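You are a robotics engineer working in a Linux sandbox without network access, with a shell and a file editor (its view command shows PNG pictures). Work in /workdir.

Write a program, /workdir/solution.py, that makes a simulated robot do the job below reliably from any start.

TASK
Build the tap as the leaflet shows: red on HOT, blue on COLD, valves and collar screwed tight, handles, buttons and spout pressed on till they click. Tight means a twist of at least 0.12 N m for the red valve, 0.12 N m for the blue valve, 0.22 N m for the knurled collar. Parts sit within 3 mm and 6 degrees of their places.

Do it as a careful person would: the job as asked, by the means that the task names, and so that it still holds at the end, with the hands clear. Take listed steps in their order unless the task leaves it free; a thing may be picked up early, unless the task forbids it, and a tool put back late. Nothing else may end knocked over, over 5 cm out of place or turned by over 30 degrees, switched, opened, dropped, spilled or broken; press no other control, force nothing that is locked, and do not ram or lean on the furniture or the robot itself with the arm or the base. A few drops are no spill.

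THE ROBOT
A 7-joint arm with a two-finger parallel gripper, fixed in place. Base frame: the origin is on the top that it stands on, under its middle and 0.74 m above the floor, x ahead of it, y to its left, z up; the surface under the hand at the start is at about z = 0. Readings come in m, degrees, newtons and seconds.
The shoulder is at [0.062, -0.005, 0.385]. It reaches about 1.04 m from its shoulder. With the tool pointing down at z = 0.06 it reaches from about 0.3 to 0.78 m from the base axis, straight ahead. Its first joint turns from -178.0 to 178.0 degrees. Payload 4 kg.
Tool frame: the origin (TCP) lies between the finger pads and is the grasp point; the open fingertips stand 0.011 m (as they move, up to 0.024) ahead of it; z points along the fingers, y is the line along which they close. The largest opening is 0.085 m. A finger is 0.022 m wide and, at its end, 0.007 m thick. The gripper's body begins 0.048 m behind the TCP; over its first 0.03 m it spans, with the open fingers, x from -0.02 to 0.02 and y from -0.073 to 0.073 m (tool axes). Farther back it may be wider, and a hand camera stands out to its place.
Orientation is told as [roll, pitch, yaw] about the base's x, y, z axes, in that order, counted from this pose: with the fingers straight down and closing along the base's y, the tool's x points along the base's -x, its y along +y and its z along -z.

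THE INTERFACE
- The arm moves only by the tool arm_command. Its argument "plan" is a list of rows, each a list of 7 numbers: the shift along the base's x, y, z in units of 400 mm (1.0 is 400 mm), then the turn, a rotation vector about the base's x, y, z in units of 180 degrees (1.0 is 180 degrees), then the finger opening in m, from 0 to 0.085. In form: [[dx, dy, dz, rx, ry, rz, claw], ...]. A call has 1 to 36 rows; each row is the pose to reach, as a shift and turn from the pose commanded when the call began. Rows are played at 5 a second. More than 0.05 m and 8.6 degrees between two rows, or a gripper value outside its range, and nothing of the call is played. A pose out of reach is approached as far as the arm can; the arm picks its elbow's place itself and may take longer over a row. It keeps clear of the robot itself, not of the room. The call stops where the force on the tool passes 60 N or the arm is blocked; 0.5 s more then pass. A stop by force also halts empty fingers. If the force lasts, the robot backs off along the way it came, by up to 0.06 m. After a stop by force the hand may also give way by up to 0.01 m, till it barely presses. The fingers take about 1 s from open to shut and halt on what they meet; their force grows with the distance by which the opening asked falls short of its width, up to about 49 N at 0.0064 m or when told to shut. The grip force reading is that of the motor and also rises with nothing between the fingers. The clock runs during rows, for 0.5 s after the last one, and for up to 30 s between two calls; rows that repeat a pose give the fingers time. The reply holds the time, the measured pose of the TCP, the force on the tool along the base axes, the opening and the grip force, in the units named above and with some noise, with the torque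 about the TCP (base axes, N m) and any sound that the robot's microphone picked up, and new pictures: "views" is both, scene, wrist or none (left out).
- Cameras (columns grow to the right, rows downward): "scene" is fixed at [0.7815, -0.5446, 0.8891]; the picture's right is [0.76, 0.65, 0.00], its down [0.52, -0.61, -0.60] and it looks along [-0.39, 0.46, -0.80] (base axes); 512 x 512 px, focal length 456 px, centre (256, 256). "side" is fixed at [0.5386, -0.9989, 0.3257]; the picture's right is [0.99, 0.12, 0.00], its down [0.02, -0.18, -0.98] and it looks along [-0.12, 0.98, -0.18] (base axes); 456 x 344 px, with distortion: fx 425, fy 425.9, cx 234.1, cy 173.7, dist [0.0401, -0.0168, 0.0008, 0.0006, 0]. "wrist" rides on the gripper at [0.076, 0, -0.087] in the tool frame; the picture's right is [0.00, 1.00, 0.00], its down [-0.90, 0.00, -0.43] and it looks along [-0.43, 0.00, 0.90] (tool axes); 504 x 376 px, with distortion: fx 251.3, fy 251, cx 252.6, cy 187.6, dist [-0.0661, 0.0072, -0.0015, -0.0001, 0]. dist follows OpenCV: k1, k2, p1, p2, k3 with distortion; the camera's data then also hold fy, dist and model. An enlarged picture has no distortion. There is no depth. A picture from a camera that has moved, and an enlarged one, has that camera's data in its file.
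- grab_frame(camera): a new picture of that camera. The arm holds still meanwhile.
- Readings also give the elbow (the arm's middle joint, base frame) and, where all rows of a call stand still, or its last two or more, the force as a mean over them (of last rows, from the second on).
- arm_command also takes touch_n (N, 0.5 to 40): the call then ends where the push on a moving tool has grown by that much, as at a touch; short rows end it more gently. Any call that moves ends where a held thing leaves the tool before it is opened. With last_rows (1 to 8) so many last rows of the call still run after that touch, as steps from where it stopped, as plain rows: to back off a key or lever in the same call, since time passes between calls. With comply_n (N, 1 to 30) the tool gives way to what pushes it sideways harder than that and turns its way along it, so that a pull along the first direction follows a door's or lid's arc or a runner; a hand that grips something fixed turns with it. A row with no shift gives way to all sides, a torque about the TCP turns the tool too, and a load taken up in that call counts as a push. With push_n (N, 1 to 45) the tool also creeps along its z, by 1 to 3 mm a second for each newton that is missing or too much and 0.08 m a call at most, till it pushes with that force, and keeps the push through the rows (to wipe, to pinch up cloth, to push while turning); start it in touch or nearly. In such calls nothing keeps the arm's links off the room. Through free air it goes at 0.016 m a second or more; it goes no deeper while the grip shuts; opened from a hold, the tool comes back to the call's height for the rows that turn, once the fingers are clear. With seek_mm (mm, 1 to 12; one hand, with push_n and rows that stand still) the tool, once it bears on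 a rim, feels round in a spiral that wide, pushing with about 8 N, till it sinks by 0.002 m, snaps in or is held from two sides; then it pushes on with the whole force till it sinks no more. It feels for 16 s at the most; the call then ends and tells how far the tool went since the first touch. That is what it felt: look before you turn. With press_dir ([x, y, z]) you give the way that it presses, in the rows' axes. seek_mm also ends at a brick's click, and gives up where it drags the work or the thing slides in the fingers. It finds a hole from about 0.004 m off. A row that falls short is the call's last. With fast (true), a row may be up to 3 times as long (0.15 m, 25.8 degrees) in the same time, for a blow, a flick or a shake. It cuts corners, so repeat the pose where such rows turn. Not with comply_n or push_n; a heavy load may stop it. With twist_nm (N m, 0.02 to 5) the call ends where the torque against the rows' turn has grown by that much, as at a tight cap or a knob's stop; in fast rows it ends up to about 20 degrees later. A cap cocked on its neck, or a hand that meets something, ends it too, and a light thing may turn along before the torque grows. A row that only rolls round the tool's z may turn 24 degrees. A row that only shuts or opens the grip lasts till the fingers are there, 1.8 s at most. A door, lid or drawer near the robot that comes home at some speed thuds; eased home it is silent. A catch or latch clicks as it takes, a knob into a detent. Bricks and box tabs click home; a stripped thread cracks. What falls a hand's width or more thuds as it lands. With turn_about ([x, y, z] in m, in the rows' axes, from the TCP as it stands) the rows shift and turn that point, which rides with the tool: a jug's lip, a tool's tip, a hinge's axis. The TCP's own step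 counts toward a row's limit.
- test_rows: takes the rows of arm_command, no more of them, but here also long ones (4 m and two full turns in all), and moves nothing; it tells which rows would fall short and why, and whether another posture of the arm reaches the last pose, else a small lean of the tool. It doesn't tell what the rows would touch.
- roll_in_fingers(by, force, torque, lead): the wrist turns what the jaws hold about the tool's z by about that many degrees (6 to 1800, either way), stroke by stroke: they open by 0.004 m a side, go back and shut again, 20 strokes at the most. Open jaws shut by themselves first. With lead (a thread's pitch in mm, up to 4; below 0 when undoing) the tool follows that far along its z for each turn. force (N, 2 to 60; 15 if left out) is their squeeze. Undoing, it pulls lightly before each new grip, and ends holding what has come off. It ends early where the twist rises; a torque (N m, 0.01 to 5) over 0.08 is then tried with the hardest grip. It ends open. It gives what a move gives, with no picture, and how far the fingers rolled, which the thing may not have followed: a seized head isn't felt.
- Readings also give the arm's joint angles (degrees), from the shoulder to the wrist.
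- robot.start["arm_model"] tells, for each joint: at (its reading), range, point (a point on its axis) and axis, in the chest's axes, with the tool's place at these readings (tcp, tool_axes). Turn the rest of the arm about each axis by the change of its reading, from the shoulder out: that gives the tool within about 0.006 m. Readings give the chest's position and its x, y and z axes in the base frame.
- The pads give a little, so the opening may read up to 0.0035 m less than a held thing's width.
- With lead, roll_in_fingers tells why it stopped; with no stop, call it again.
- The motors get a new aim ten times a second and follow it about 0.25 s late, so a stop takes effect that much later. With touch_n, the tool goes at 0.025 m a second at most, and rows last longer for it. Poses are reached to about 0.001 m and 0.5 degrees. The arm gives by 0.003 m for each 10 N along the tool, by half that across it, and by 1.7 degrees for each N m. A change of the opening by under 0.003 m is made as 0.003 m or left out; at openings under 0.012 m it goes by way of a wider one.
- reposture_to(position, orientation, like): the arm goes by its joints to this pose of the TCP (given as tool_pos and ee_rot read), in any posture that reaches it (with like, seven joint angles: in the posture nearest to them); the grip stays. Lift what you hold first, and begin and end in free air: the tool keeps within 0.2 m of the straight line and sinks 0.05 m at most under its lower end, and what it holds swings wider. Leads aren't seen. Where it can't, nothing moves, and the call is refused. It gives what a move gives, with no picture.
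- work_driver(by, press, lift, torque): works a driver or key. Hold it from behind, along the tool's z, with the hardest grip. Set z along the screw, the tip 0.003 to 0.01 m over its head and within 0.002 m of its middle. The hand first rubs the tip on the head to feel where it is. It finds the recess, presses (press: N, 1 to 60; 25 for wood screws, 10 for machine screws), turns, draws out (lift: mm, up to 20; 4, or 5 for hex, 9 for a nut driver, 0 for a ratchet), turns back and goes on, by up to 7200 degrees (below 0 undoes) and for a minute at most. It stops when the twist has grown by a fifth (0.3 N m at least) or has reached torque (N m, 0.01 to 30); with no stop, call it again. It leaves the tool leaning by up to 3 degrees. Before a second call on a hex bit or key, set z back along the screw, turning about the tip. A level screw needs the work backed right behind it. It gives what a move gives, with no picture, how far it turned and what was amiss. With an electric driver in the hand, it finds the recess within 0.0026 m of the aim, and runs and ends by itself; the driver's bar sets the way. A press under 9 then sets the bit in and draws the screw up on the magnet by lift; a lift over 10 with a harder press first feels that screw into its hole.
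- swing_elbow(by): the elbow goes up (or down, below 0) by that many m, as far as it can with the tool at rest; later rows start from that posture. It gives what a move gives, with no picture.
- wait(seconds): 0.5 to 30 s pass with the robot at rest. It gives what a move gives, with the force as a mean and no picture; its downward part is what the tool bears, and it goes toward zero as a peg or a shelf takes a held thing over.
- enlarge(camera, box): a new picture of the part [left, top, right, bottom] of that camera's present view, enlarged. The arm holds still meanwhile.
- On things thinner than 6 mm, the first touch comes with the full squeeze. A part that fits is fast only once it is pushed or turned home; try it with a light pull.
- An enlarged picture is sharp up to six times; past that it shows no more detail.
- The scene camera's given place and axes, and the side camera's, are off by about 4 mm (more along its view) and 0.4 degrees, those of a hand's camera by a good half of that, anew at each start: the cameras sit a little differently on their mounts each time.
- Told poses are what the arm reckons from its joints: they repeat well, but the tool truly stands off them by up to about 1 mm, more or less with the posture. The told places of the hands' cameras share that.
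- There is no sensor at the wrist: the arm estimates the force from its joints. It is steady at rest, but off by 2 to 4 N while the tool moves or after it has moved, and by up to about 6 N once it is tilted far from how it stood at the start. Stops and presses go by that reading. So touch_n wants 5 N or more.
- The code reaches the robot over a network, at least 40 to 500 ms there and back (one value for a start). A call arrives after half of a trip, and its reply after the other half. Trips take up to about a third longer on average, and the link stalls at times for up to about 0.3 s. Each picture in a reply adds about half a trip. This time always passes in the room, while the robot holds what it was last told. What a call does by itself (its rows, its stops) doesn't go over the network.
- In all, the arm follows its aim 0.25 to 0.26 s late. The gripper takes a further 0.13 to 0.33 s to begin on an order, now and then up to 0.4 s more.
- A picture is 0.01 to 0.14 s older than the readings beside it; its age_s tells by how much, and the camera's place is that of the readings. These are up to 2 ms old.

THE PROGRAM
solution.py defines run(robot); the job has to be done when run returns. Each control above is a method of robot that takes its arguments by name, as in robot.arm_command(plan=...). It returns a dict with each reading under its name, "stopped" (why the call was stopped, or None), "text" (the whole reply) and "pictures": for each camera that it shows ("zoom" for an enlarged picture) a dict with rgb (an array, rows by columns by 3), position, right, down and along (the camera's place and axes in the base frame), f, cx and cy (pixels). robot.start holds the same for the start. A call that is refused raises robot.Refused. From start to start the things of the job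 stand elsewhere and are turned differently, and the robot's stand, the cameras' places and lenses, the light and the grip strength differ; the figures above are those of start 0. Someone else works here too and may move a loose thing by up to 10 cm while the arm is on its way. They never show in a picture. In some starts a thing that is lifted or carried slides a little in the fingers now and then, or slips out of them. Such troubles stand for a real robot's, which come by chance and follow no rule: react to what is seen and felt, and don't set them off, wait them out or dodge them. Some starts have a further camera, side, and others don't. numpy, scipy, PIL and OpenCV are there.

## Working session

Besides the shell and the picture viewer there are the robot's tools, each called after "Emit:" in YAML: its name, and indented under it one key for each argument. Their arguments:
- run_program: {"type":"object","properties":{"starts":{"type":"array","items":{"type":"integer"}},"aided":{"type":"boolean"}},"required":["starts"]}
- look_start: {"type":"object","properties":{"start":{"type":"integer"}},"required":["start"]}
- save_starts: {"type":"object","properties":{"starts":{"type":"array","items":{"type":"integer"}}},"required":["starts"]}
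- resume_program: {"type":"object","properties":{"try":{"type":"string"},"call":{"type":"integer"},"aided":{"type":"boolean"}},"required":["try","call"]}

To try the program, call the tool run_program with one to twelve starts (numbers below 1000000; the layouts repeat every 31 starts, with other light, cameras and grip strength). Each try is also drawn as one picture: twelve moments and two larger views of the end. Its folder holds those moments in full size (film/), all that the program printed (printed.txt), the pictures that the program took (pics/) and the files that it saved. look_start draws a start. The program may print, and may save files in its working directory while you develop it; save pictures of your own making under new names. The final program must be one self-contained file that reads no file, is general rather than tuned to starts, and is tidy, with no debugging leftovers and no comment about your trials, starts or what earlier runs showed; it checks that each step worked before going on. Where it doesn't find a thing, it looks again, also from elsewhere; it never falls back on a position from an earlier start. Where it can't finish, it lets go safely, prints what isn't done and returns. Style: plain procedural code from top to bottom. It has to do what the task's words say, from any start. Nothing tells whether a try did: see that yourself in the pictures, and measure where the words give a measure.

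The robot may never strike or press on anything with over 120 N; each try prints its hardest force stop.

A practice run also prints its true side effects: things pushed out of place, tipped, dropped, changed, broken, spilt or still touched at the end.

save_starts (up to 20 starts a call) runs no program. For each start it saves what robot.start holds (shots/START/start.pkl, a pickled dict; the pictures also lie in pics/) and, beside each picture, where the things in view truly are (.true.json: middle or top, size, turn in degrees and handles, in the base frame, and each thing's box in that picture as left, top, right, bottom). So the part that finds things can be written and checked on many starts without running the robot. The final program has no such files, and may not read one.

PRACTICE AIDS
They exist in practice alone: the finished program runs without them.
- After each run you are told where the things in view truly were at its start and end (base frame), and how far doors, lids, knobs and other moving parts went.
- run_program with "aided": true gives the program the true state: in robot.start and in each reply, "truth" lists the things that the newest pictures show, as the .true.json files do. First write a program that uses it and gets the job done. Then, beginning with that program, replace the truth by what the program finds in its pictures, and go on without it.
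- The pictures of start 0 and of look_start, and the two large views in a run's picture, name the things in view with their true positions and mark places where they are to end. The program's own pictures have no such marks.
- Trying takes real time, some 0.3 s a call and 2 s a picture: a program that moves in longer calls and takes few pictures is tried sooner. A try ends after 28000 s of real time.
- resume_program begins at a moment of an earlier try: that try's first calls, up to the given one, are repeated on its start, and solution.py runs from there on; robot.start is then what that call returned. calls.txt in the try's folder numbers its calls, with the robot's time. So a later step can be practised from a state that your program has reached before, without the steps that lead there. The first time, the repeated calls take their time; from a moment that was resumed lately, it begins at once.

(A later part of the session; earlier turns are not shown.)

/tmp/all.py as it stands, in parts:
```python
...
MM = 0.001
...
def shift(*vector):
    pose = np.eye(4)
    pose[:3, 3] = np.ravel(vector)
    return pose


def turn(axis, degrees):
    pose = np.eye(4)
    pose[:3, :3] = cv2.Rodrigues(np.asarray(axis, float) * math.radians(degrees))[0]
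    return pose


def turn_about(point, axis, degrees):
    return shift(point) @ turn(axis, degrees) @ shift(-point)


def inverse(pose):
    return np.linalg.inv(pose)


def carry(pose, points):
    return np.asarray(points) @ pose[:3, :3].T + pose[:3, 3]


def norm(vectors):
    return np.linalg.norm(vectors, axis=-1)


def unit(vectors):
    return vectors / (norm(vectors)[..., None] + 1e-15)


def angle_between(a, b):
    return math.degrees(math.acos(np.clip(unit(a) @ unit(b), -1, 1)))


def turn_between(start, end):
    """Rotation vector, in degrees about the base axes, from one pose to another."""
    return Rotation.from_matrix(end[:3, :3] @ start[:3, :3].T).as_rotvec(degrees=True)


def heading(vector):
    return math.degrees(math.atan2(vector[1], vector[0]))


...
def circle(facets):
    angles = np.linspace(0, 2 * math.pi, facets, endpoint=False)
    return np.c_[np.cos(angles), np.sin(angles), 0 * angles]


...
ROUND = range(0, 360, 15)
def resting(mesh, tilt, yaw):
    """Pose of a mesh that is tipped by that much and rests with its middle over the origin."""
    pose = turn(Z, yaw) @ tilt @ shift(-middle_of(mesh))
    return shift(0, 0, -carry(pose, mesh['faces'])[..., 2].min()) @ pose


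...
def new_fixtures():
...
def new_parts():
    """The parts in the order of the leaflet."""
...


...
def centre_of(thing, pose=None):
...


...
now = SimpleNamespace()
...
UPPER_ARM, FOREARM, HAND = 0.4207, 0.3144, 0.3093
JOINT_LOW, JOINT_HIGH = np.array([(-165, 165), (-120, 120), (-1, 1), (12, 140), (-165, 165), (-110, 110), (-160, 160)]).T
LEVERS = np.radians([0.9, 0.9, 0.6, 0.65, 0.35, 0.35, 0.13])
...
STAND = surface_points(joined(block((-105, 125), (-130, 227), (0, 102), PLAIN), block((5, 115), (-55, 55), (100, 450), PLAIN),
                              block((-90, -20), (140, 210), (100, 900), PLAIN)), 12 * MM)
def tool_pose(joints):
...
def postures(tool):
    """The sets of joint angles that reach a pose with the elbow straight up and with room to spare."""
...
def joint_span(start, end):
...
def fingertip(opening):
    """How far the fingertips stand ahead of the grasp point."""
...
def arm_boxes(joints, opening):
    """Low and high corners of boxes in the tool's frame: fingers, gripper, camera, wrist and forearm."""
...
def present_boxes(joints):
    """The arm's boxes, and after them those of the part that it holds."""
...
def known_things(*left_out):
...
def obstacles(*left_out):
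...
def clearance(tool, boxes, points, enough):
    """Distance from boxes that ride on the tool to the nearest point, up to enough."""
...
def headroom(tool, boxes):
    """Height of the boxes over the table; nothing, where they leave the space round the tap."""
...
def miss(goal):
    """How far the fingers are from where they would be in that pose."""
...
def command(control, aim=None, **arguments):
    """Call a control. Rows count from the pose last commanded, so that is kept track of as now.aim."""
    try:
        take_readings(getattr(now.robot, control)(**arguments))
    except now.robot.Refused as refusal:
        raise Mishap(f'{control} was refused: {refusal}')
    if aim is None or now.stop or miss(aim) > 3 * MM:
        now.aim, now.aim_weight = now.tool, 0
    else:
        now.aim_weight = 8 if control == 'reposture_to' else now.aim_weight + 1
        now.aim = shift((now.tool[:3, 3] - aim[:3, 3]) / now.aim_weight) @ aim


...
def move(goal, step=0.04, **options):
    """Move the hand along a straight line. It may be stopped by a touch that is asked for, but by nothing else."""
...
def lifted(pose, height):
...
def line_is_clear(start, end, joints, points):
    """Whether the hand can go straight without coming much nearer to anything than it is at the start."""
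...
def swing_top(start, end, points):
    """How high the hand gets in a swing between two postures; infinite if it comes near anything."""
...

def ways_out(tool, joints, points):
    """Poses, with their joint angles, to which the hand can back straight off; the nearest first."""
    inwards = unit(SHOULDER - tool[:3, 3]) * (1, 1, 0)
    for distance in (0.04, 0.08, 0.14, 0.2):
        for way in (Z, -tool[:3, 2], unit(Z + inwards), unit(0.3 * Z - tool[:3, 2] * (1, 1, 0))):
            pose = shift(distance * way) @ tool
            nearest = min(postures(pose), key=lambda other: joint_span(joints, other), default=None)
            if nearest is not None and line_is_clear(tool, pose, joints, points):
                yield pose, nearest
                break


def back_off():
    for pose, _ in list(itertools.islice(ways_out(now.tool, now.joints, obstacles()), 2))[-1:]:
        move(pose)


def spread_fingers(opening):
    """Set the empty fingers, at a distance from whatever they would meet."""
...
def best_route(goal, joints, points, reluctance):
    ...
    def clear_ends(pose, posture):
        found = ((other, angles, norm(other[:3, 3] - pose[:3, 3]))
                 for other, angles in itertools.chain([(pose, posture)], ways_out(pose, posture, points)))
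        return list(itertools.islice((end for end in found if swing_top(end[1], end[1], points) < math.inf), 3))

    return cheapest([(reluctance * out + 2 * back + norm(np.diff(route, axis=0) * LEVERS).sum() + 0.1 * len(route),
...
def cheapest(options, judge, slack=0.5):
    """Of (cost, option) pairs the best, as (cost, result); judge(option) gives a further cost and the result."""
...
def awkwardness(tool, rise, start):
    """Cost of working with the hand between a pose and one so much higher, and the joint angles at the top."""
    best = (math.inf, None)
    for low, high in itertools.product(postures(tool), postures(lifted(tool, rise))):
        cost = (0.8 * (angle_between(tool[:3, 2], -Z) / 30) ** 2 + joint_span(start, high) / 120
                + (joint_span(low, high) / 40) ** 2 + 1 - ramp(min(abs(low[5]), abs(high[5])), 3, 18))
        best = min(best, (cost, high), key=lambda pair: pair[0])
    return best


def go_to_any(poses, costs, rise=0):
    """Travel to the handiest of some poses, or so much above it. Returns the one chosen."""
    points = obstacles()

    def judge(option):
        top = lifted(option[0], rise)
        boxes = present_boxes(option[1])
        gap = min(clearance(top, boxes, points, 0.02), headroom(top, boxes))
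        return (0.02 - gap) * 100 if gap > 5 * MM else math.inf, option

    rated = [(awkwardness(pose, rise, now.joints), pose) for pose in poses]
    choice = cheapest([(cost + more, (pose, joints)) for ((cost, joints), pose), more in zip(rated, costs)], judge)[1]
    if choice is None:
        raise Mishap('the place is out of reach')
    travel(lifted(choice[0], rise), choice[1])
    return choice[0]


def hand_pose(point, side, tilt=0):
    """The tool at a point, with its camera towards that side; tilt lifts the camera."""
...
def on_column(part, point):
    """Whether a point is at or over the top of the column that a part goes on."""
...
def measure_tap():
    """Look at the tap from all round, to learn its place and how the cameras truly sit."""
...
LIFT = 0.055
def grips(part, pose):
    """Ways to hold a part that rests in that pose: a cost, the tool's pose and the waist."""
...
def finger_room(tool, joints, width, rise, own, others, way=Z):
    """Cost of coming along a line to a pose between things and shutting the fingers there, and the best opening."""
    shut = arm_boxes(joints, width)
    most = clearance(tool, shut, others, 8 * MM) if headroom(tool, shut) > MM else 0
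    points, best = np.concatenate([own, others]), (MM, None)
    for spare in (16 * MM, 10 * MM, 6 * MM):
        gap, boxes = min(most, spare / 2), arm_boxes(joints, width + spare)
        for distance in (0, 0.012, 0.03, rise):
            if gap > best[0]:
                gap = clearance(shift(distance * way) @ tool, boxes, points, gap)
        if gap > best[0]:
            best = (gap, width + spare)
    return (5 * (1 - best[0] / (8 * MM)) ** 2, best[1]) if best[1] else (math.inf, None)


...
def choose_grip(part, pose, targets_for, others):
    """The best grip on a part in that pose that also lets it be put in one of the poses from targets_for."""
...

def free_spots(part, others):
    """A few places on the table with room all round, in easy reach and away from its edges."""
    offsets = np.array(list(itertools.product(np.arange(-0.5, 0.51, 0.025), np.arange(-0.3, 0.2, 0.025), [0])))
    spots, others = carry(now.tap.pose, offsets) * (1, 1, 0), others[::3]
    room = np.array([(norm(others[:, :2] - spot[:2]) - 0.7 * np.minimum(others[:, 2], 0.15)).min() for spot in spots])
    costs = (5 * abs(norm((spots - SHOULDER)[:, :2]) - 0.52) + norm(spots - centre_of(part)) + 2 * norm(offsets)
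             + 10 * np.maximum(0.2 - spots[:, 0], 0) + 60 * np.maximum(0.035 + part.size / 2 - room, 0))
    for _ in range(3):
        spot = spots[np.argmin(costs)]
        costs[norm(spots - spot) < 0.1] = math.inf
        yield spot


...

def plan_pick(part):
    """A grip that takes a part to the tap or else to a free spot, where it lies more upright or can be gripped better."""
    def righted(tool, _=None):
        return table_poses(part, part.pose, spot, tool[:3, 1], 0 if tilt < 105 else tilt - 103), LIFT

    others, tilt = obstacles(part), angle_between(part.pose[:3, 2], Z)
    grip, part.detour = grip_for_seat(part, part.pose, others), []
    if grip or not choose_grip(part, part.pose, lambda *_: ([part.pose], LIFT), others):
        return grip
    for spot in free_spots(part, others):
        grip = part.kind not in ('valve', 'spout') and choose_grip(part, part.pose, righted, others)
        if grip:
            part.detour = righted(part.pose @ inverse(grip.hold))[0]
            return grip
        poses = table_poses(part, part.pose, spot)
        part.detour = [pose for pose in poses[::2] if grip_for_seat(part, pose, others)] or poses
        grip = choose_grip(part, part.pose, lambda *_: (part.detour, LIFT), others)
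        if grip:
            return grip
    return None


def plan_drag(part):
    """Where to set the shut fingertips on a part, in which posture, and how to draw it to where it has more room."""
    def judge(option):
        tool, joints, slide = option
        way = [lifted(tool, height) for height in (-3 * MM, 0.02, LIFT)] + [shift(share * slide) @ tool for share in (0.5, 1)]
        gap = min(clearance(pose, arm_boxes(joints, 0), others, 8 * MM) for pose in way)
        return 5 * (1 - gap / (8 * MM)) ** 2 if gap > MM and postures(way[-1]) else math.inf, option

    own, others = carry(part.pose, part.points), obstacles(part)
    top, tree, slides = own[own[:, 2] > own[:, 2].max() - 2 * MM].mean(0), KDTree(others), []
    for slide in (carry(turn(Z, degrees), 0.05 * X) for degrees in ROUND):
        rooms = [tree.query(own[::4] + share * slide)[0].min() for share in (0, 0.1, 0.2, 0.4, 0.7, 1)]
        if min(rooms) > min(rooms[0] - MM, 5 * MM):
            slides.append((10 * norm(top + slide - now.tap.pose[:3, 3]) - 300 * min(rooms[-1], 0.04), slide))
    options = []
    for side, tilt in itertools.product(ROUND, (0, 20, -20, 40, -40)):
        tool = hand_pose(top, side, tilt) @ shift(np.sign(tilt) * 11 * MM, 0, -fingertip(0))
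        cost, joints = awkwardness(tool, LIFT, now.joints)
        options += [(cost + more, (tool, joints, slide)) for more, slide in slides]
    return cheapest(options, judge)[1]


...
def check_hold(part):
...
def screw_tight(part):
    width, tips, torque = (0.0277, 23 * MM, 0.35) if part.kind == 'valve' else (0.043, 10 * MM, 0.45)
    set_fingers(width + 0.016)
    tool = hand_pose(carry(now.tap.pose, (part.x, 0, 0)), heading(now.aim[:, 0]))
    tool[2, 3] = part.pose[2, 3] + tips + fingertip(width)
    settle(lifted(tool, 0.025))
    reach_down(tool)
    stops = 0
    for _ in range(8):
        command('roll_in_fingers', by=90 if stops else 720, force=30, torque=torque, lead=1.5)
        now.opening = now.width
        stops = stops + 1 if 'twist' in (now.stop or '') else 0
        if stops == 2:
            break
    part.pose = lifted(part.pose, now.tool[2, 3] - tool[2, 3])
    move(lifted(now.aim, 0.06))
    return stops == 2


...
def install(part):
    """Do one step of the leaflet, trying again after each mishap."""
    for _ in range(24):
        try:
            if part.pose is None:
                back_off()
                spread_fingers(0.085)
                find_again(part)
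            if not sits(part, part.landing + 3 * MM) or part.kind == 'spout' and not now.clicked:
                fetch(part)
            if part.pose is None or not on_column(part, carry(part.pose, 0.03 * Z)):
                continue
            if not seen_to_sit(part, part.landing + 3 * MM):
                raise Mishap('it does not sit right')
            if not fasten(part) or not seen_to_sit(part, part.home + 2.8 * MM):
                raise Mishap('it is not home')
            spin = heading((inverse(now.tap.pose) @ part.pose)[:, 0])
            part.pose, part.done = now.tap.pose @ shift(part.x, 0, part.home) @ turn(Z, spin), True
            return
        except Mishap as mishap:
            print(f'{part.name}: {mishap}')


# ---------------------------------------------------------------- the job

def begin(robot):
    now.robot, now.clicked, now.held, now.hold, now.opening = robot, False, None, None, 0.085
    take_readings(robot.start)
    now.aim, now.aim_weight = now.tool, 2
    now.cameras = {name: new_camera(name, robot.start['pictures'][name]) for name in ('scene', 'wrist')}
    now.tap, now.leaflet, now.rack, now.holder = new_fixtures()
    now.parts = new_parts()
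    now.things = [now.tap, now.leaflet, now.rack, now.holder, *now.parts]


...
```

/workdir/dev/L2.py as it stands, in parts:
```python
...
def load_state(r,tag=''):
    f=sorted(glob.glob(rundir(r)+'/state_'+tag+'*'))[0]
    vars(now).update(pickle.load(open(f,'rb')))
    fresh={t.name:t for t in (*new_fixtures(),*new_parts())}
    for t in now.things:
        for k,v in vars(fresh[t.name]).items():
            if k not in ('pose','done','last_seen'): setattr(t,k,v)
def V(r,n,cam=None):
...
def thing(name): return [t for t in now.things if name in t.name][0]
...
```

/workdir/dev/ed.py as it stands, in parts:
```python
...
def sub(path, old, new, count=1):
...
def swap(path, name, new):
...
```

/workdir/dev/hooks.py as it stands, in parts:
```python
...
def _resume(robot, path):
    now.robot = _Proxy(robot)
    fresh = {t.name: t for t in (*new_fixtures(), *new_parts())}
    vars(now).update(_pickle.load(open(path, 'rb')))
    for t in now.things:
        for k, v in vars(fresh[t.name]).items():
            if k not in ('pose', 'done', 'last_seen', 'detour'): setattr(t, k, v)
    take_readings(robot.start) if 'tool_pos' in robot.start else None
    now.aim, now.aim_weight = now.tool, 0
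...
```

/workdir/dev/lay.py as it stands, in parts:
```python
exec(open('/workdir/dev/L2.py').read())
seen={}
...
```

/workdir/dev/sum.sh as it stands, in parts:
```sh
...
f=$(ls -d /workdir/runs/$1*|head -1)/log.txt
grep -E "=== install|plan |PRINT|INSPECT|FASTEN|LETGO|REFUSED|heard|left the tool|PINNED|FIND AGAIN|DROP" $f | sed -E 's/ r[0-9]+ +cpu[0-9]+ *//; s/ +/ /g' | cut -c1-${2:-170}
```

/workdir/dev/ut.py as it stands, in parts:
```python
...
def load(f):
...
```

```bash
cd /workdir; cat > dev/sim.py <<'EOF'
"""sim.py seed0 seed1 [drop] : run the real control flow on random layouts, with perfect sight and no physics"""
exec(open('/workdir/dev/L2.py').read())
import builtins, traceback, collections
BASES=[(-401,-312,-45),(-397,-316,0),(-350,290,45),(-449,289,45),(-398,-209,0),(397,-312,-135),(550,242,135),(-400,291,45),(496,-313,-135),(601,187,135),(-502,241,45),(-600,-212,0),(-450,240,45),(600,190,135)]
W=SimpleNamespace()
def rest_of(part,pose):
    t=angle_between(pose[:3,2],Z)
    if part.kind=='spout' and t<20 and pose[2,3]>0: return pose
    want={'button':(0,50,90,180),'liner':(0,82,180),'handle':(0,0,27,153,180),'valve':(90,),'spout':(90,)}.get(part.kind,(0,90,180))
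    new=min(want,key=lambda w:abs(w-t)); ax=unit(np.cross(Z,pose[:3,2])+1e-9*X)
    if part.kind=='handle': new=0 if t<90 else 180
    att=turn(ax,new-t)@shift(-pose[:3,3])@pose
    if part.kind=='valve':
        k=min(range(0,60,2),key=lambda a:resting(part.solid,att@turn(Z,a),0)[2,3]); att=att@turn(Z,k)
    c=centre_of(part,pose); onb=(abs(carry(inverse(now.tap.pose),c)[:2])<(.14,.05)).all()
    return shift(c*(1,1,0)+Z*0.0205*onb)@resting(part.solid,att,0)
def free_pose(part,rng,rests,gap,box=((-.36,-.32),(.47,.22)),near=None):
    oth=obstacles(part); tree=KDTree(oth[:,:2])
    for _ in range(3000):
        p=carry(now.tap.pose,(*rng.uniform(*box),0))*(1,1,0)
        if near is not None: p=near*(1,1,0)+np.append(rng.uniform(-.1,.1,2),0)
        if not .26<norm(p)<1.0 or p[0]<.15: continue
        if near is None and rng.random()>np.interp(norm(p),(.26,.35,.8,1),(.7,1,1,.4)): continue
        pose=shift(p)@turn(Z,rng.uniform(0,360))@rests[rng.integers(len(rests))]
        if tree.query(carry(pose,part.points)[:,:2])[0].min()>gap: return pose
def layout(seed):
    rng=np.random.default_rng(seed)
    load_state('032_start9','00')
    for t in now.things: t.pose=None; t.done=False; t.last_seen=None
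    bx,by,yaw=BASES[rng.integers(len(BASES))]; b=np.array([bx,by,0])*MM+np.append(rng.uniform(-.03,.03,2),0)
    now.tap.pose=turn(Z,yaw)@shift(-b); T=now.tap.pose
    now.rack.pose=T@shift(-.17,-.125,0); now.holder.pose=T@shift(-.253,.052,0); now.parts[-1].pose=T@shift(-.253,.052,.0036)@turn(X,3)
    now.leaflet.pose=T@shift(rng.uniform(-.07,.07),rng.uniform(.25,.33),0)@turn(Z,rng.uniform(-15,15))
    for p in now.parts[:-1]: p.pose=free_pose(p,rng,p.rests,0.013)
    now.joints=np.array([0,20,0,95,0,65,0.]); now.tool=now.aim=tool_pose(now.joints); now.width=now.opening=0.085
    now.held=None; now.force=np.zeros(3); now.stop=None; now.clicked=False
    W.true={p.name:p.pose for p in now.parts}; W.rng=rng; W.grip=None; W.hits=[]; W.notes=[]; W.dropped=set()
    return rng
TRUE_LOW,TRUE_HIGH=np.array([(-175,175),(-126,126),(-1,1),(2,145),(-175,175),(-117,117),(-175,175)]).T
def true_postures(tool):
    global JOINT_LOW,JOINT_HIGH
    a,b=JOINT_LOW,JOINT_HIGH; JOINT_LOW,JOINT_HIGH=TRUE_LOW,TRUE_HIGH
    try: return postures(tool)
    finally: JOINT_LOW,JOINT_HIGH=a,b
def watch(tool,joints):
    pts=np.concatenate([STAND]+[carry(t.pose if t.name not in W.true else W.true[t.name],t.points) for t in now.things if t is not W.part and t is not now.held])
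    held,now.held=now.held,None; boxes=present_boxes(joints); now.held=held
    if clearance(tool,boxes,pts,MM)==0 and not W.pressing: W.hits.append('/'.join(f.name for f in traceback.extract_stack()[-7:-2]))
def command(control,aim=None,**k):
    now.stop=None; W.calls+=1
    if control=='reposture_to':
        for j in np.linspace(now.joints,np.array(k['like']),8): watch(tool_pose(j),j)
        now.joints=np.array(k['like']); now.tool=now.aim=aim
        if now.held and W.drop and now.held.name not in W.dropped and W.rng.random()<W.drop:
            p=now.held; W.dropped.add(p.name); pose=free_pose(p,W.rng,p.rests[:len(p.rests)*(p.kind!='spout')]+p.tumbles,0.002,near=aim[:3,3])
            if pose is not None:
                W.true[p.name]=rest_of(p,pose) if p.kind=='valve' else pose; now.width=0; now.stop='left the tool'; W.notes.append('drop:%s'%p.kind)
    elif control=='roll_in_fingers': now.stop='twist'; W.true[W.part.name]=shift(0,0,0)@now.tap.pose@shift(W.part.x,0,W.part.home)@turn(Z,heading((inverse(now.tap.pose)@W.part.pose)[:,0]))
    elif 'push_n' in k:
        now.clicked=True
        if not now.held: W.true[W.part.name]=now.tap.pose@shift(W.part.x,0,W.part.home)@turn(Z,heading((inverse(now.tap.pose)@W.part.pose)[:,0]))
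    else:
        if miss(aim)>1e-6:
            if k.get('touch_n') in (6,10) and now.held: aim=lifted(aim,3*MM)
            a=now.tool; sl,sp=aim[:3,3]-a[:3,3],turn_between(a,aim)
            for s in np.linspace(0,1,2+int(norm(sl)/0.02))[1:]:
                t=shift(s*sl)@turn_about(a[:3,3],sp,s)@a; ps=true_postures(t)
                if not ps: now.stop='out of reach'; W.notes.append('reach:'+'/'.join(f.name for f in traceback.extract_stack()[-4:-2])); now.aim=now.tool; return
                now.joints=min(ps,key=lambda p:joint_span(p,now.joints)); now.tool=now.aim=t; watch(t,now.joints)
            if k.get('touch_n')==20: W.true[W.part.name]=shift(sl)@W.true[W.part.name]; W.notes.append('drag:'+W.part.kind)
        elif not now.held:
            fn=traceback.extract_stack()[-4].name
            now.width=W.grip.width if now.opening==0 and fn=='pick_up' else now.opening
            watch(now.tool,now.joints)
def wrap(name,after=None,before=None):
    f=globals()[name]
    def g(*a,**k):
        if before: before(*a,**k)
        r=f(*a,**k)
        if after: after(r,*a,**k)
        return r
    globals()[name]=g
wrap('plan_pick',lambda r,part:setattr(W,'grip',r))
def _let(part,*a):
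    pose=now.tool@now.hold
    if on_column(part,carry(pose,.03*Z)):
        W.true[part.name]=now.tap.pose@shift(part.x,0,part.home if part.kind=='spout' else part.landing)@turn(Z,heading((inverse(now.tap.pose)@pose)[:,0]))
    else: W.true[part.name]=rest_of(part,pose); W.notes.append('detour:'+part.kind)
wrap('let_go',None,_let)
wrap('fasten',lambda *a:setattr(W,'pressing',False),lambda *a:setattr(W,'pressing',True))
def look(name,point=None,window=0): return SimpleNamespace(pose=now.tool@now.cameras['wrist'].mount,camera=name)
def examine(view,thing,poses,reach): return 0.9,W.true[thing.name]
def with_letter(view,part,pose): return pose
def measure_hold(part,more=()): check_hold(part); return True
def column_in(view,part): return now.tap.pose
def inspect(part): part.pose=W.true[part.name]; return True
def without_known(view,spared=()): return view
def search(views,mesh,poses,step,slides): return [(1,W.true[W.part.name])]
def refined(views,part,pose): return (0.9 if norm(centre_of(part,pose)-part.last_seen)<0.05 else 0),pose
def close_looks(view,thing,rests): yield view,None
def best_match(view,thing,poses,step,reach): return 0.9,W.true.get(thing.name,thing.pose)
def correct_camera(*a): return 1
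def print(*a,**k): W.notes.append(' '.join(map(str,a)))
def one(seed,drop=0):
    layout(seed); W.drop=drop; W.calls=0; W.pressing=False; W.part=None; t=time.time(); ok=True
    try: measure_tap()
    except Mishap as e: W.notes.append('measure_tap: %s'%e); ok=False
    for part in now.parts:
        W.part=part; st=pickle.dumps((dict(vars(now)),dict(vars(W)))); t1=time.time()
        install(part)
        if time.time()-t1>40: W.notes.append('slow:%s:%d'%(part.kind,time.time()-t1))
        if not part.done:
            ok=False; open('/tmp/fails/%d_%d.pkl'%(seed,now.parts.index(part)),'wb').write(st); W.notes.append('FAILED %d_%d %s r=%.2f'%(seed,now.parts.index(part),part.name,norm(centre_of(part,W.true[part.name])[:2])))
            now.held=None; part.done=True; part.pose=W.true[part.name]=now.tap.pose@shift(part.x,0,part.home)
            now.joints=np.array([0,20,0,95,0,65,0.]); now.tool=now.aim=tool_pose(now.joints); now.width=now.opening=0.085
    builtins.print(seed,'ok  ' if ok else 'FAIL','%ds %dc'%(time.time()-t,W.calls),dict(collections.Counter(W.notes)),'HITS %s'%dict(collections.Counter(W.hits)) if W.hits else '',flush=True)
def reload(tag):
    a,b=pickle.load(open('/tmp/fails/%s.pkl'%tag,'rb')); vars(now).update(a); vars(W).update(b); W.notes=[]; W.hits=[]
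    fresh={t.name:t for t in (*new_fixtures(),*new_parts())}
    for t in now.things:
        for k,v in vars(fresh[t.name]).items():
            if k not in ('pose','done','last_seen'): setattr(t,k,v)
    W.part=thing(W.part.name); return W.part
os.makedirs('/tmp/fails',exist_ok=True)
if sys.argv[0].endswith('sim.py'):
    if sys.argv[1]=='again':
        for tag in sys.argv[2:]:
            part=reload(tag); t=time.time(); install(part); builtins.print(tag,part.name,'ok' if part.done else 'FAIL','%ds'%(time.time()-t),dict(collections.Counter(W.notes)),'HITS %s'%dict(collections.Counter(W.hits)) if W.hits else '',flush=True)
    else:
        for seed in range(int(sys.argv[1]),int(sys.argv[2])): one(seed,float(sys.argv[3]) if len(sys.argv)>3 else 0)
EOF
export OMP_NUM_THREADS=1 OPENBLAS_NUM_THREADS=1
(timeout 500 python dev/sim.py 0 20 > /tmp/s0.txt 2>&1 &) ; timeout 500 python dev/sim.py 20 40 > /tmp/s1.txt 2>&1; cut -c1-400 /tmp/s0.txt /tmp/s1.txt
```

```text
0 FAIL 68s 659c {'detour:valve': 2, 'red button on HOT: it does not go on': 18, 'detour:button': 12, 'FAILED 0_6 red button on HOT r=0.60': 1, 'blue button on COLD: it does not go on': 18, 'FAILED 0_7 blue button on COLD r=0.60': 1} 
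1 FAIL 53s 627c {'red button on HOT: it does not go on': 18, 'detour:button': 12, 'FAILED 1_6 red button on HOT r=0.58': 1, 'blue button on COLD: it does not go on': 18, 'FAILED 1_7 blue button on COLD r=0.58': 1} 
2 FAIL 45s 626c {'red button on HOT: it does not go on': 18, 'detour:button': 12, 'FAILED 2_6 red button on HOT r=0.59': 1, 'blue button on COLD: it does not go on': 18, 'FAILED 2_7 blue button on COLD r=0.59': 1} 
3 FAIL 75s 659c {'detour:valve': 2, 'red button on HOT: it does not go on': 18, 'detour:button': 12, 'FAILED 3_6 red button on HOT r=0.59': 1, 'blue button on COLD: it does not go on': 18, 'FAILED 3_7 blue button on COLD r=0.59': 1} 
4 FAIL 71s 664c {'detour:valve': 2, 'red button on HOT: it does not go on': 18, 'detour:button': 12, 'FAILED 4_6 red button on HOT r=0.52': 1, 'blue button on COLD: it does not go on': 18, 'FAILED 4_7 blue button on COLD r=0.52': 1} 
5 FAIL 84s 705c {'shroud on COLD: there is no room to grip it': 24, 'slow:shroud:46': 1, 'FAILED 5_3 shroud on COLD r=0.95': 1, 'red button on HOT: it does not go on': 18, 'detour:button': 12, 'FAILED 5_6 red button on HOT r=0.57': 1, 'blue button on COLD: it does not go on': 18, 'FAILED 5_7 blue button on COLD r=0.63': 1} 
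6 FAIL 43s 627c {'red button on HOT: it does not go on': 18, 'detour:button': 12, 'FAILED 6_6 red button on HOT r=0.57': 1, 'blue button on COLD: it does not go on': 18, 'FAILED 6_7 blue button on COLD r=0.58': 1} 
20 FAIL 49s 628c {'detour:valve': 1, 'red button on HOT: it does not go on': 18, 'detour:button': 12, 'FAILED 20_6 red button on HOT r=0.59': 1, 'blue button on COLD: it does not go on': 18, 'FAILED 20_7 blue button on COLD r=0.57': 1} 
21 FAIL 43s 615c {'red button on HOT: it does not go on': 18, 'detour:button': 12, 'FAILED 21_6 red button on HOT r=0.56': 1, 'blue button on COLD: it does not go on': 18, 'FAILED 21_7 blue button on COLD r=0.56': 1} 
22 FAIL 46s 631c {'red button on HOT: it does not go on': 18, 'detour:button': 12, 'FAILED 22_6 red button on HOT r=0.62': 1, 'blue button on COLD: it does not go on': 18, 'FAILED 22_7 blue button on COLD r=0.62': 1} 
23 FAIL 45s 622c {'red button on HOT: it does not go on': 18, 'detour:button': 12, 'FAILED 23_6 red button on HOT r=0.57': 1, 'blue button on COLD: it does not go on': 18, 'FAILED 23_7 blue button on COLD r=0.60': 1} 
24 FAIL 68s 639c {'detour:valve': 1, 'red button on HOT: it does not go on': 18, 'detour:button': 12, 'FAILED 24_6 red button on HOT r=0.58': 1, 'blue button on COLD: it does not go on': 18, 'FAILED 24_7 blue button on COLD r=0.58': 1} 
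25 FAIL 89s 677c {'detour:valve': 2, 'red button on HOT: it does not go on': 18, 'detour:button': 12, 'FAILED 25_6 red button on HOT r=0.59': 1, 'blue button on COLD: it does not go on': 18, 'FAILED 25_7 blue button on COLD r=0.59': 1} 
26 FAIL 43s 635c {'red button on HOT: it does not go on': 18, 'detour:button': 12, 'FAILED 26_6 red button on HOT r=0.58': 1, 'blue button on COLD: it does not go on': 18, 'FAILED 26_7 blue button on COLD r=0.58': 1} 
27 FAIL 48s 638c {'detour:valve': 1, 'red button on HOT: it does not go on': 18, 'detour:button': 12, 'FAILED 27_6 red button on HOT r=0.62': 1, 'blue button on COLD: it does not go on': 18, 'FAILED 27_7 blue button on COLD r=0.62': 1} 
28 FAIL 48s 654c {'detour:valve': 1, 'red button on HOT: it does not go on': 18, 'detour:button': 12, 'FAILED 28_6 red button on HOT r=0.59': 1, 'blue button on COLD: it does not go on': 18, 'FAILED 28_7 blue button on COLD r=0.59': 1} 
```

```bash
cd /workdir; pkill -f dev/sim.py; sed -i "s/if k.get('touch_n') in (6,10) and now.held: aim=/if k.get('touch_n') in (6,10) and now.held and (now.held.kind!='button' or k['touch_n']==6): aim=/" dev/sim.py; rm /tmp/fails/*
export OMP_NUM_THREADS=1 OPENBLAS_NUM_THREADS=1
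(timeout 560 python dev/sim.py 0 20 > /tmp/s0.txt 2>&1 &) ; timeout 560 python dev/sim.py 20 40 > /tmp/s1.txt 2>&1; cut -c1-400 /tmp/s0.txt /tmp/s1.txt
```

```text
0 ok   49s 291c {'detour:valve': 2} 
1 ok   32s 257c {} 
2 ok   25s 253c {} 
3 ok   51s 290c {'detour:valve': 2} 
4 ok   45s 289c {'detour:valve': 2} 
5 FAIL 69s 333c {'shroud on COLD: there is no room to grip it': 24, 'slow:shroud:49': 1, 'FAILED 5_3 shroud on COLD r=0.95': 1} 
6 ok   24s 255c {} 
7 FAIL 72s 310c {'collar: there is no room to grip it': 24, 'slow:collar:48': 1, 'FAILED 7_9 collar r=0.95': 1} 
8 ok   23s 250c {} 
9 ok   66s 255c {'slow:valve:50': 1} 
10 ok   45s 291c {'detour:valve': 2} 
11 ok   32s 266c {'detour:valve': 1} 
20 ok   32s 268c {'detour:valve': 1} 
21 ok   23s 254c {} 
22 ok   25s 254c {} 
23 ok   26s 255c {} 
24 ok   45s 273c {'detour:valve': 1} 
25 ok   77s 308c {'detour:valve': 2} 
26 ok   28s 258c {} 
27 ok   31s 268c {'detour:valve': 1} 
28 ok   32s 284c {'detour:valve': 1} 
29 ok   42s 299c {'detour:valve': 2} 
30 ok   34s 279c {'detour:valve': 1} 
31 ok   30s 257c {} 
32 ok   30s 275c {'detour:valve': 1} 
33 ok   17s 250c {} 
34 ok   49s 297c {'detour:valve': 2} 
```

```bash
cd /workdir; pkill -f dev/sim.py; cat > dev/why.py <<'EOF'
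sys_argv=list(__import__('sys').argv); __import__('sys').argv=['x']
exec(open('/workdir/dev/sim.py').read()); print=builtins.print
def which(tool,boxes,pts,lim=0.003):
    local=carry(inverse(tool),pts); out=[]
    for i,(lo,hi) in enumerate(boxes):
        d=norm(np.maximum(np.maximum(lo-local,local-hi),0)); j=d.argmin()
        if d[j]<lim: out.append((i,float(round(d[j]/MM,1))))
    return out
def why(part,limit=30):
    print('==',part.name,P(part.pose),np.round(centre_of(part),3))
    for t in known_things(part):
        d=norm(carry(t.pose,t.points)-centre_of(part)).min()
        if d<0.1: print('   near',t.name,round(d/MM))
    others=obstacles(part); n=0; own=carry(part.pose,part.points)
    for extra,tool,place in grips(part,part.pose):
        if extra>place.cost+1.5: continue
        c,j=awkwardness(tool,LIFT,now.joints)
        if j is None: continue
        n+=1
        if n>limit: break
        print('  x%.1f w%.0f %.0f/%.1f awk %.1f head %.1f'%(extra,place.width/MM,angle_between(tool[:3,2],-Z),tool[2,0],c,headroom(tool,arm_boxes(j,place.width))/MM),which(tool,arm_boxes(j,place.width+.006),others),'own',which(tool,arm_boxes(j,place.width+.003),own,1e-9),finger_room(tool,j,place.width,LIFT,own,others))
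    print('reachable',n)
if __name__=='__main__' and sys_argv[0].endswith('why.py'):
    for tag in sys_argv[1:]: why(reload(tag))
EOF
python dev/why.py 5_3 7_9 | cut -c1-200
```

```text
== shroud on COLD (-309.5 -20.0 0.0 | yaw -178.3 tilt 0.0) [ 0.804 -0.51   0.01 ]
   near holder 57
   near spout 80
  x0.0 w37 45/-0.7 awk 2.2 head 3.0 [(6, 0.0), (7, 0.6), (8, 0.0), (9, 0.0)] own [] (inf, None)
  x1.4 w37 45/-0.7 awk 2.2 head 6.2 [(6, 0.1), (7, 0.4), (8, 0.0), (9, 0.0)] own [] (inf, None)
  x1.0 w37 45/-0.7 awk 2.2 head 3.0 [(6, 0.1), (7, 0.4), (8, 0.0), (9, 0.0)] own [] (inf, None)
  x1.0 w37 45/-0.7 awk 2.2 head 3.0 [(6, 0.0), (7, 0.8), (8, 0.0), (9, 0.0)] own [] (inf, None)
  x0.0 w37 45/-0.7 awk 2.6 head 3.0 [(6, 0.0), (7, 0.0), (8, 0.0), (9, 0.0)] own [] (inf, None)
  x1.4 w37 45/-0.7 awk 2.6 head 6.2 [(6, 0.0), (7, 0.0), (8, 0.0), (9, 0.0)] own [] (inf, None)
  x1.0 w37 45/-0.7 awk 2.6 head 3.0 [(6, 0.0), (7, 0.0), (8, 0.0), (9, 0.0)] own [] (inf, None)
  x1.0 w37 45/-0.7 awk 2.6 head 3.0 [(6, 0.0), (7, 0.0), (8, 0.0), (9, 0.0)] own [] (inf, None)
  x0.0 w37 45/-0.7 awk 3.5 head 3.0 [(2, 0.2), (3, 0.2), (8, 0.0), (9, 0.0)] own [] (inf, None)
  x1.4 w37 45/-0.7 awk 3.5 head 6.2 [(2, 0.0), (3, 0.0), (8, 0.0), (9, 0.0)] own [] (inf, None)
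  x1.0 w37 45/-0.7 awk 3.6 head 3.0 [(2, 0.0), (3, 0.0), (6, 1.6), (7, 2.6), (8, 0.0), (9, 0.0)] own [] (inf, None)
  x1.0 w37 45/-0.7 awk 3.5 head 3.0 [(8, 0.0), (9, 0.0)] own [] (inf, None)
  x0.0 w37 45/-0.7 awk 3.0 head 3.0 [(2, 0.0), (3, 0.0), (8, 0.0), (9, 0.0), (10, 0.0)] own [] (inf, None)
  x1.4 w37 45/-0.7 awk 3.0 head 6.2 [(2, 0.0), (3, 0.0), (8, 0.0), (9, 0.0), (10, 0.0)] own [] (inf, None)
  x1.0 w37 45/-0.7 awk 2.9 head 3.0 [(2, 0.0), (3, 0.0), (8, 0.0), (9, 0.0), (10, 2.0)] own [] (inf, None)
  x1.0 w37 45/-0.7 awk 3.0 head 3.0 [(2, 0.0), (3, 0.0), (8, 0.0), (9, 0.0), (10, 0.0)] own [] (inf, None)
  x0.0 w37 45/0.7 awk 3.0 head 3.0 [(2, 0.0), (3, 0.6), (8, 0.0), (9, 0.0), (10, 0.0)] own [] (inf, None)
  x1.4 w37 45/0.7 awk 3.0 head 6.2 [(2, 0.1), (3, 0.4), (8, 0.0), (9, 0.0), (10, 0.0)] own [] (inf, None)
  x1.0 w37 45/0.7 awk 3.0 head 3.0 [(2, 0.0), (3, 0.8), (8, 0.0), (9, 0.0), (10, 0.0)] own [] (inf, None)
  x1.0 w37 45/0.7 awk 2.9 head 3.0 [(2, 0.1), (3, 0.4), (8, 0.0), (9, 0.0), (10, 0.0)] own [] (inf, None)
  x0.0 w37 60/0.9 awk 4.1 head 3.0 [(2, 0.0), (3, 0.0), (8, 0.0), (9, 0.0), (10, 0.0), (12, 0.0)] own [] (inf, None)
  x1.4 w37 60/0.9 awk 4.1 head 6.2 [(2, 0.0), (3, 0.0), (8, 0.0), (9, 0.0), (10, 0.0), (12, 0.0)] own [] (inf, None)
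  x1.0 w37 60/0.9 awk 4.1 head 3.0 [(2, 0.0), (3, 0.0), (8, 0.0), (9, 0.0), (10, 0.0), (12, 0.0)] own [] (inf, None)
  x1.0 w37 60/0.9 awk 4.1 head 3.0 [(2, 0.0), (3, 0.0), (8, 0.0), (9, 0.0), (10, 0.0), (12, 0.0)] own [] (inf, None)
  x0.0 w37 45/0.7 awk 3.1 head 3.0 [(2, 0.0), (3, 0.0), (8, 0.0), (9, 0.0), (10, 0.0)] own [] (inf, None)
  x1.4 w37 45/0.7 awk 3.1 head 6.2 [(2, 0.0), (3, 0.0), (8, 0.0), (9, 0.0), (10, 0.0)] own [] (inf, None)
  x1.0 w37 45/0.7 awk 3.0 head 3.0 [(2, 0.0), (3, 0.0), (8, 0.0), (9, 0.0), (10, 0.0)] own [] (inf, None)
  x1.0 w37 45/0.7 awk 3.1 head 3.0 [(2, 0.0), (3, 0.0), (8, 0.0), (9, 0.0), (10, 0.0)] own [] (inf, None)
  x0.0 w37 60/0.9 awk 4.0 head 3.0 [(2, 0.0), (3, 0.0), (8, 0.0), (9, 0.0), (10, 0.0), (12, 0.0)] own [] (inf, None)
  x1.4 w37 60/0.9 awk 4.0 head 6.2 [(2, 0.0), (3, 0.0), (8, 0.0), (9, 0.0), (10, 0.0), (12, 0.0)] own [] (inf, None)
reachable 31
== collar (-328.4 153.2 0.0 | yaw 62.1 tilt 0.0) [ 0.711 -0.636  0.012]
   near leaflet 99
   near holder 91
  x1.4 w43 45/0.7 awk 2.2 head 12.9 [(8, 0.0), (9, 0.0)] own [] (inf, None)
  x1.0 w43 45/0.7 awk 2.2 head 9.5 [(8, 0.0), (9, 0.0)] own [] (inf, None)
  x0.0 w43 60/0.9 awk 3.9 head 9.5 [(8, 0.0), (9, 0.0), (12, 0.0)] own [] (inf, None)
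  x1.4 w43 60/0.9 awk 3.9 head 12.9 [(8, 0.0), (9, 0.0), (12, 1.1)] own [] (inf, None)
  x1.0 w43 60/0.9 awk 3.9 head 9.5 [(8, 0.0), (9, 0.0), (12, 0.1)] own [] (inf, None)
  x1.0 w43 60/0.9 awk 4.0 head 9.5 [(8, 0.0), (9, 0.0), (12, 0.0)] own [] (inf, None)
  x0.0 w43 45/0.7 awk 2.1 head 9.5 [(8, 0.0), (9, 0.0)] own [] (inf, None)
  x1.4 w43 45/0.7 awk 2.1 head 12.9 [(8, 0.0), (9, 0.0)] own [] (inf, None)
  x1.0 w43 45/0.7 awk 2.1 head 9.5 [(8, 0.0), (9, 0.0)] own [] (inf, None)
  x1.0 w43 45/0.7 awk 2.1 head 9.5 [(8, 0.0), (9, 0.0)] own [] (inf, None)
  x0.0 w43 60/0.9 awk 4.2 head 9.5 [(8, 0.0), (9, 0.0)] own [] (inf, None)
  x1.4 w43 60/0.9 awk 4.2 head 12.9 [(8, 0.0), (9, 0.0)] own [] (inf, None)
  x1.0 w43 60/0.9 awk 4.2 head 9.5 [(8, 0.0), (9, 0.0)] own [] (inf, None)
  x1.0 w43 60/0.9 awk 4.2 head 9.5 [(7, 2.7), (8, 0.0), (9, 0.0)] own [] (inf, None)
  x0.0 w43 45/0.7 awk 2.9 head 9.5 [(8, 1.3), (9, 0.0)] own [] (inf, None)
  x1.4 w43 45/0.7 awk 2.9 head 12.9 [(8, 2.5), (9, 0.0)] own [] (inf, None)
  x1.0 w43 45/0.7 awk 2.8 head 9.5 [(9, 0.0)] own [] (inf, None)
  x1.0 w43 45/0.7 awk 3.0 head 9.5 [(8, 0.0), (9, 0.0)] own [] (inf, None)
  x0.0 w43 60/0.9 awk 4.0 head 9.5 [(8, 0.0), (9, 0.0), (11, 2.3), (12, 0.0)] own [] (inf, None)
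  x1.4 w43 60/0.9 awk 4.0 head 12.9 [(8, 0.0), (9, 0.0), (12, 0.0)] own [] (inf, None)
  x1.0 w43 60/0.9 awk 4.1 head 9.5 [(8, 0.0), (9, 0.0), (12, 0.0)] own [] (inf, None)
  x1.0 w43 60/0.9 awk 4.0 head 9.5 [(8, 0.0), (9, 0.0), (12, 0.0)] own [] (inf, None)
  x0.0 w43 45/0.7 awk 2.9 head 9.5 [(9, 0.0), (11, 2.2), (12, 0.0)] own [] (inf, None)
  x1.4 w43 45/0.7 awk 2.9 head 12.9 [(9, 0.0), (12, 0.0)] own [] (inf, None)
  x1.0 w43 45/0.7 awk 2.9 head 9.5 [(9, 0.0), (12, 0.0)] own [] (inf, None)
  x1.0 w43 45/0.7 awk 2.9 head 9.5 [(8, 2.9), (9, 0.0), (11, 1.4), (12, 0.0)] own [] (inf, None)
  x0.0 w43 60/0.9 awk 3.9 head 9.5 [(8, 0.0), (9, 0.0), (11, 0.0), (12, 0.0)] own [] (inf, None)
  x1.4 w43 60/0.9 awk 3.9 head 12.9 [(8, 0.0), (9, 0.0), (11, 0.0), (12, 0.0)] own [] (inf, None)
  x1.0 w43 60/0.9 awk 3.9 head 9.5 [(8, 0.0), (9, 0.0), (11, 0.0), (12, 0.0)] own [] (inf, None)
  x1.0 w43 60/0.9 awk 3.9 head 9.5 [(8, 0.0), (9, 0.0), (11, 0.0), (12, 0.0)] own [] (inf, None)
reachable 31
```

```bash
cd /workdir; cat dev/ed.py; cat > /tmp/e1.py <<'EOF'
exec(open('/workdir/dev/ed.py').read())
swap('d_arm','ways_out','''def ways_out(tool, joints, points):
    """Poses in the open, with their joint angles, to which the hand can back straight off; the nearest first."""
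    if swing_top(joints, joints, points) < math.inf:
        yield tool, joints
    slants = [unit(rise * Z + side) for rise in (1.5, 0.3) for side in circle(8)]
    for distance in (0.04, 0.08, 0.14, 0.2):
        for way in (Z, -tool[:3, 2], *slants):
            pose = shift(distance * way) @ tool
            nearest = min(postures(pose), key=lambda other: joint_span(joints, other), default=None)
            if (nearest is not None and swing_top(nearest, nearest, points) < math.inf
                    and line_is_clear(tool, pose, joints, points)):
                yield pose, nearest
                break


def has_way_out(tool, joints, points):
    return any(ways_out(tool, joints, points))
''')
swap('d_arm','back_off','''def back_off():
    for pose, _ in ways_out(now.tool, now.joints, obstacles()):
        if miss(pose) > 0.06:
            return move(pose)
''')
sub('d_arm','''        found = ((other, angles, norm(other[:3, 3] - pose[:3, 3]))
                 for other, angles in itertools.chain([(pose, posture)], ways_out(pose, posture, points)))
        return list(itertools.islice((end for end in found if swing_top(end[1], end[1], points) < math.inf), 3))
''','''        return [(other, angles, norm(other[:3, 3] - pose[:3, 3]))
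                for other, angles in itertools.islice(ways_out(pose, posture, points), 3)]
''')
sub('d_arm','''        return (0.02 - gap) * 100 if gap > 5 * MM else math.inf, option''','''        return (0.02 - gap) * 100 if gap > 5 * MM and has_way_out(top, option[1], points) else math.inf, option''')
sub('d_arm','''    """Cost of working with the hand between a pose and one so much higher, and the joint angles at the top."""
''','''    """Cost of working with the hand between a pose and one so much higher, and the joint angles at the top.

    After the same mishap has come again and again, chance has a say in the cost, so that other ways get tried.
    """
''')
sub('d_arm','''        best = min(best, (cost, high), key=lambda pair: pair[0])''','''        best = min(best, (cost + now.repeats * now.dice.random(), high), key=lambda pair: pair[0])''')
sub('d_arm','(12, 140), (-165, 165)','(12, 142), (-165, 165)')
sub('f_plan','''    return (5 * (1 - best[0] / (8 * MM)) ** 2, best[1]) if best[1] else (math.inf, None)''','''    if best[1] and has_way_out(shift(rise * way) @ tool, joints, others):
        return 5 * (1 - best[0] / (8 * MM)) ** 2, best[1]
    return math.inf, None''')
swap('f_plan','plan_drag','''def slides_for(part, others):
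    """Shifts over the table by which a part runs into nothing, with costs: best is where it can then be gripped."""
    own, tree = carry(part.pose, part.points)[::4], KDTree(others)
    for slide in np.concatenate([0.05 * circle(16), 0.1 * circle(16)]):
        rooms = [tree.query(own + share * slide)[0].min() for share in (0, 0.05, 0.1, 0.2, 0.4, 0.6, 0.8, 1)]
        if min(rooms) > min(rooms[0] - MM, 5 * MM):
            pose = shift(slide) @ part.pose
            yield (10 * norm(centre_of(part, pose) - centre_of(now.tap)) + 20 * norm(slide) - 300 * min(rooms[-1], 0.04)
                   + (0 if can_grip(part, pose, others) else 20)), slide


def plan_drag(part):
    """Where to set the shut fingertips on a part, in which posture, and how to draw it to where it has more room."""
    def judge(option):
        tool, joints, slide = option
        start, end = lifted(tool, LIFT), shift(slide) @ tool
        way = [start, lifted(tool, 0.02), lifted(tool, -3 * MM), shift(slide / 2) @ tool, end, lifted(end, LIFT)]
        gap = min(clearance(pose, arm_boxes(joints, 0), others, 8 * MM) for pose in way)
        free = gap > MM and all(map(postures, way)) and has_way_out(start, joints, others)
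        return 5 * (1 - gap / (8 * MM)) ** 2 if free else math.inf, option

    own, others, options = carry(part.pose, part.points), obstacles(part), []
    top, slides = own[own[:, 2] > own[:, 2].max() - 2 * MM].mean(0), list(slides_for(part, others))
    for side, tilt in itertools.product(ROUND, (0, 20, -20, 40, -40)):
        tool = hand_pose(top, side, tilt) @ shift(np.sign(tilt) * 11 * MM, 0, -fingertip(0))
        cost, joints = awkwardness(tool, LIFT, now.joints)
        options += [(cost + more, (tool, joints, slide)) for more, slide in slides]
    return cheapest(options, judge)[1]
''')
sub('f_plan','''def free_spots(part, others):''','''def can_grip(part, pose, others):
    return choose_grip(part, pose, lambda *_: ([pose], LIFT), others) is not None


def free_spots(part, others):''')
sub('f_plan','''not choose_grip(part, part.pose, lambda *_: ([part.pose], LIFT), others):''','''not can_grip(part, part.pose, others):''')
sub('g_job','''    for _ in range(24):
        try:
''','''    mishaps, now.repeats = [], 0
    for _ in range(24):
        try:
''')
sub('g_job','''            print(f'{part.name}: {mishap}')
''','''            print(f'{part.name}: {mishap}')
            now.repeats = mishaps.count(str(mishap))
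            mishaps.append(str(mishap))
''')
sub('h_run','''    now.aim, now.aim_weight = now.tool, 2
''','''    now.aim, now.aim_weight, now.repeats, now.dice = now.tool, 2, 0, np.random.default_rng(0)
''')
EOF
python /tmp/e1.py
python - <<'EOF'
s=open('/workdir/dev/sim.py').read()
s=s.replace("if not .26<norm(p)<1.0 or p[0]<.15: continue","if not .25<norm(p)<1.0 or not .17<p[0]<.92 or abs(p[1])>.5: continue\n        if HARD and near is None and not (norm(p)<.36 or norm(p)>.88 or norm(tall-p[:2]).min()<.08): continue")
s=s.replace("tree=KDTree(oth[:,:2])","tree=KDTree(oth[:,:2]); tall=oth[oth[:,2]>.1][::10,:2]")
s=s.replace("W=SimpleNamespace()","W=SimpleNamespace(); HARD=int(os.environ.get('HARD',0))")
s=s.replace("now.held=None; now.force=","now.repeats=0; now.dice=np.random.default_rng(0); now.held=None; now.force=")
s=s.replace("for _ in range(3000):","for _ in range(9000):")
s+='''
'''
open('/workdir/dev/sim.py','w').write(s)
s=open('/workdir/dev/L2.py').read()
s=s.replace("    vars(now).update(pickle.load(open(f,'rb')))\n","    vars(now).update(pickle.load(open(f,'rb'))); now.repeats=0; now.dice=np.random.default_rng(0)\n")
open('/workdir/dev/L2.py','w').write(s)
s=open('/workdir/dev/hooks.py').read()
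s=s.replace("    vars(now).update(_pickle.load(open(path, 'rb')))\n","    vars(now).update(_pickle.load(open(path, 'rb'))); now.repeats = 0; now.dice = np.random.default_rng(0)\n")
open('/workdir/dev/hooks.py','w').write(s)
EOF
cat > dev/real.py <<'EOF'
"""real.py RUN... : the mock run from a real start's state"""
sys_argv=list(__import__('sys').argv); __import__('sys').argv=['x']
exec(open('/workdir/dev/sim.py').read())
def layout(r):
    load_state(r,'00'); now.held=None
    W.true={p.name:p.pose for p in now.parts}; W.rng=np.random.default_rng(0); W.grip=None; W.hits=[]; W.notes=[]; W.dropped=set()
for r in sys_argv[1:]:
    class S(str):
        def __index__(s): return 9000+int(s.split('start')[1])
    one(S(r))
EOF
export OMP_NUM_THREADS=1 OPENBLAS_NUM_THREADS=1
(timeout 500 python dev/real.py 032_start10 > /tmp/s0.txt 2>&1 &) ; timeout 500 python dev/real.py 032_start11 2>&1 | cut -c1-400; cut -c1-400 /tmp/s0.txt
```

```text
import re
def sub(path, old, new, count=1):
    path='/workdir/src/'+path
    s=open(path).read()
    assert old in s, (path, old[:60])
    open(path,'w').write(s.replace(old,new) if count==0 else s.replace(old,new,count))
def swap(path, name, new):
    path='/workdir/src/'+path
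    s=open(path).read()
    start=s.index('\ndef %s('%name)+1
    m=re.search(r'\n\n\n(?=\S)', s[start:])
    end=start+m.start() if m else len(s.rstrip('\n'))
    if new.strip(): open(path,'w').write(s[:start]+new.strip('\n')+s[end:])
    else: open(path,'w').write((s[:start]+s[end+3:]) if m else s[:start].rstrip('\n')+'\n')
032_start11 FAIL 32s 286c {'drag:valve': 1, 'red valve on HOT: there is no clear way for the arm': 24, 'FAILED 9011_0 red valve on HOT r=0.23': 1} HITS {'install/fetch/pick_up/drag_clear/move': 1}Traceback (most recent call last):
  File "/tmp/e1.py", line 2, in <module>
    swap('d_arm','ways_out','''def ways_out(tool, joints, points):
    ~~~~^^^^^^^^^^^^^^^^^^^^^^^^^^^^^^^^^^^^^^^^^^^^^^^^^^^^^^^^^^
        """Poses in the open, with their joint angles, to which the hand can back straight off; the nearest first."""
        ^^^^^^^^^^^^^^^^^^^^^^^^^^^^^^^^^^^^^^^^^^^^^^^^^^^^^^^^^^^^^^^^^^^^^^^^^^^^^^^^^^^^^^^^^^^^^^^^^^^^^^^^^^^^^
    ...<14 lines>...
        return any(ways_out(tool, joints, points))
        ^^^^^^^^^^^^^^^^^^^^^^^^^^^^^^^^^^^^^^^^^^
    ''')
    ^^^^
  File "<string>", line 9, in swap
FileNotFoundError: [Errno 2] No such file or directory: '/workdir/src/d_arm'
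```

```bash
cd /workdir; cat /tmp/s0.txt | cut -c1-300; sed -i "s#path='/workdir/src/'+path#path='/workdir/src/'+path+('' if path.endswith('.py') else '.py')#" dev/ed.py; python /tmp/e1.py
export OMP_NUM_THREADS=1 OPENBLAS_NUM_THREADS=1
(timeout 500 python dev/real.py 032_start10 > /tmp/s0.txt 2>&1 &) ; timeout 500 python dev/real.py 032_start11 2>&1 | cut -c1-400; cut -c1-400 /tmp/s0.txt
```

```text
032_start11 ok   78s 278c {'detour:valve': 1, 'slow:valve:54': 1} 
032_start10 FAIL 97s 256c {'detour:valve': 1, 'shroud on COLD: there is no clear way for the arm': 24, 'slow:shroud:60': 1, 'FAILED 9010_3 shroud on COLD r=0.30': 1} 
```

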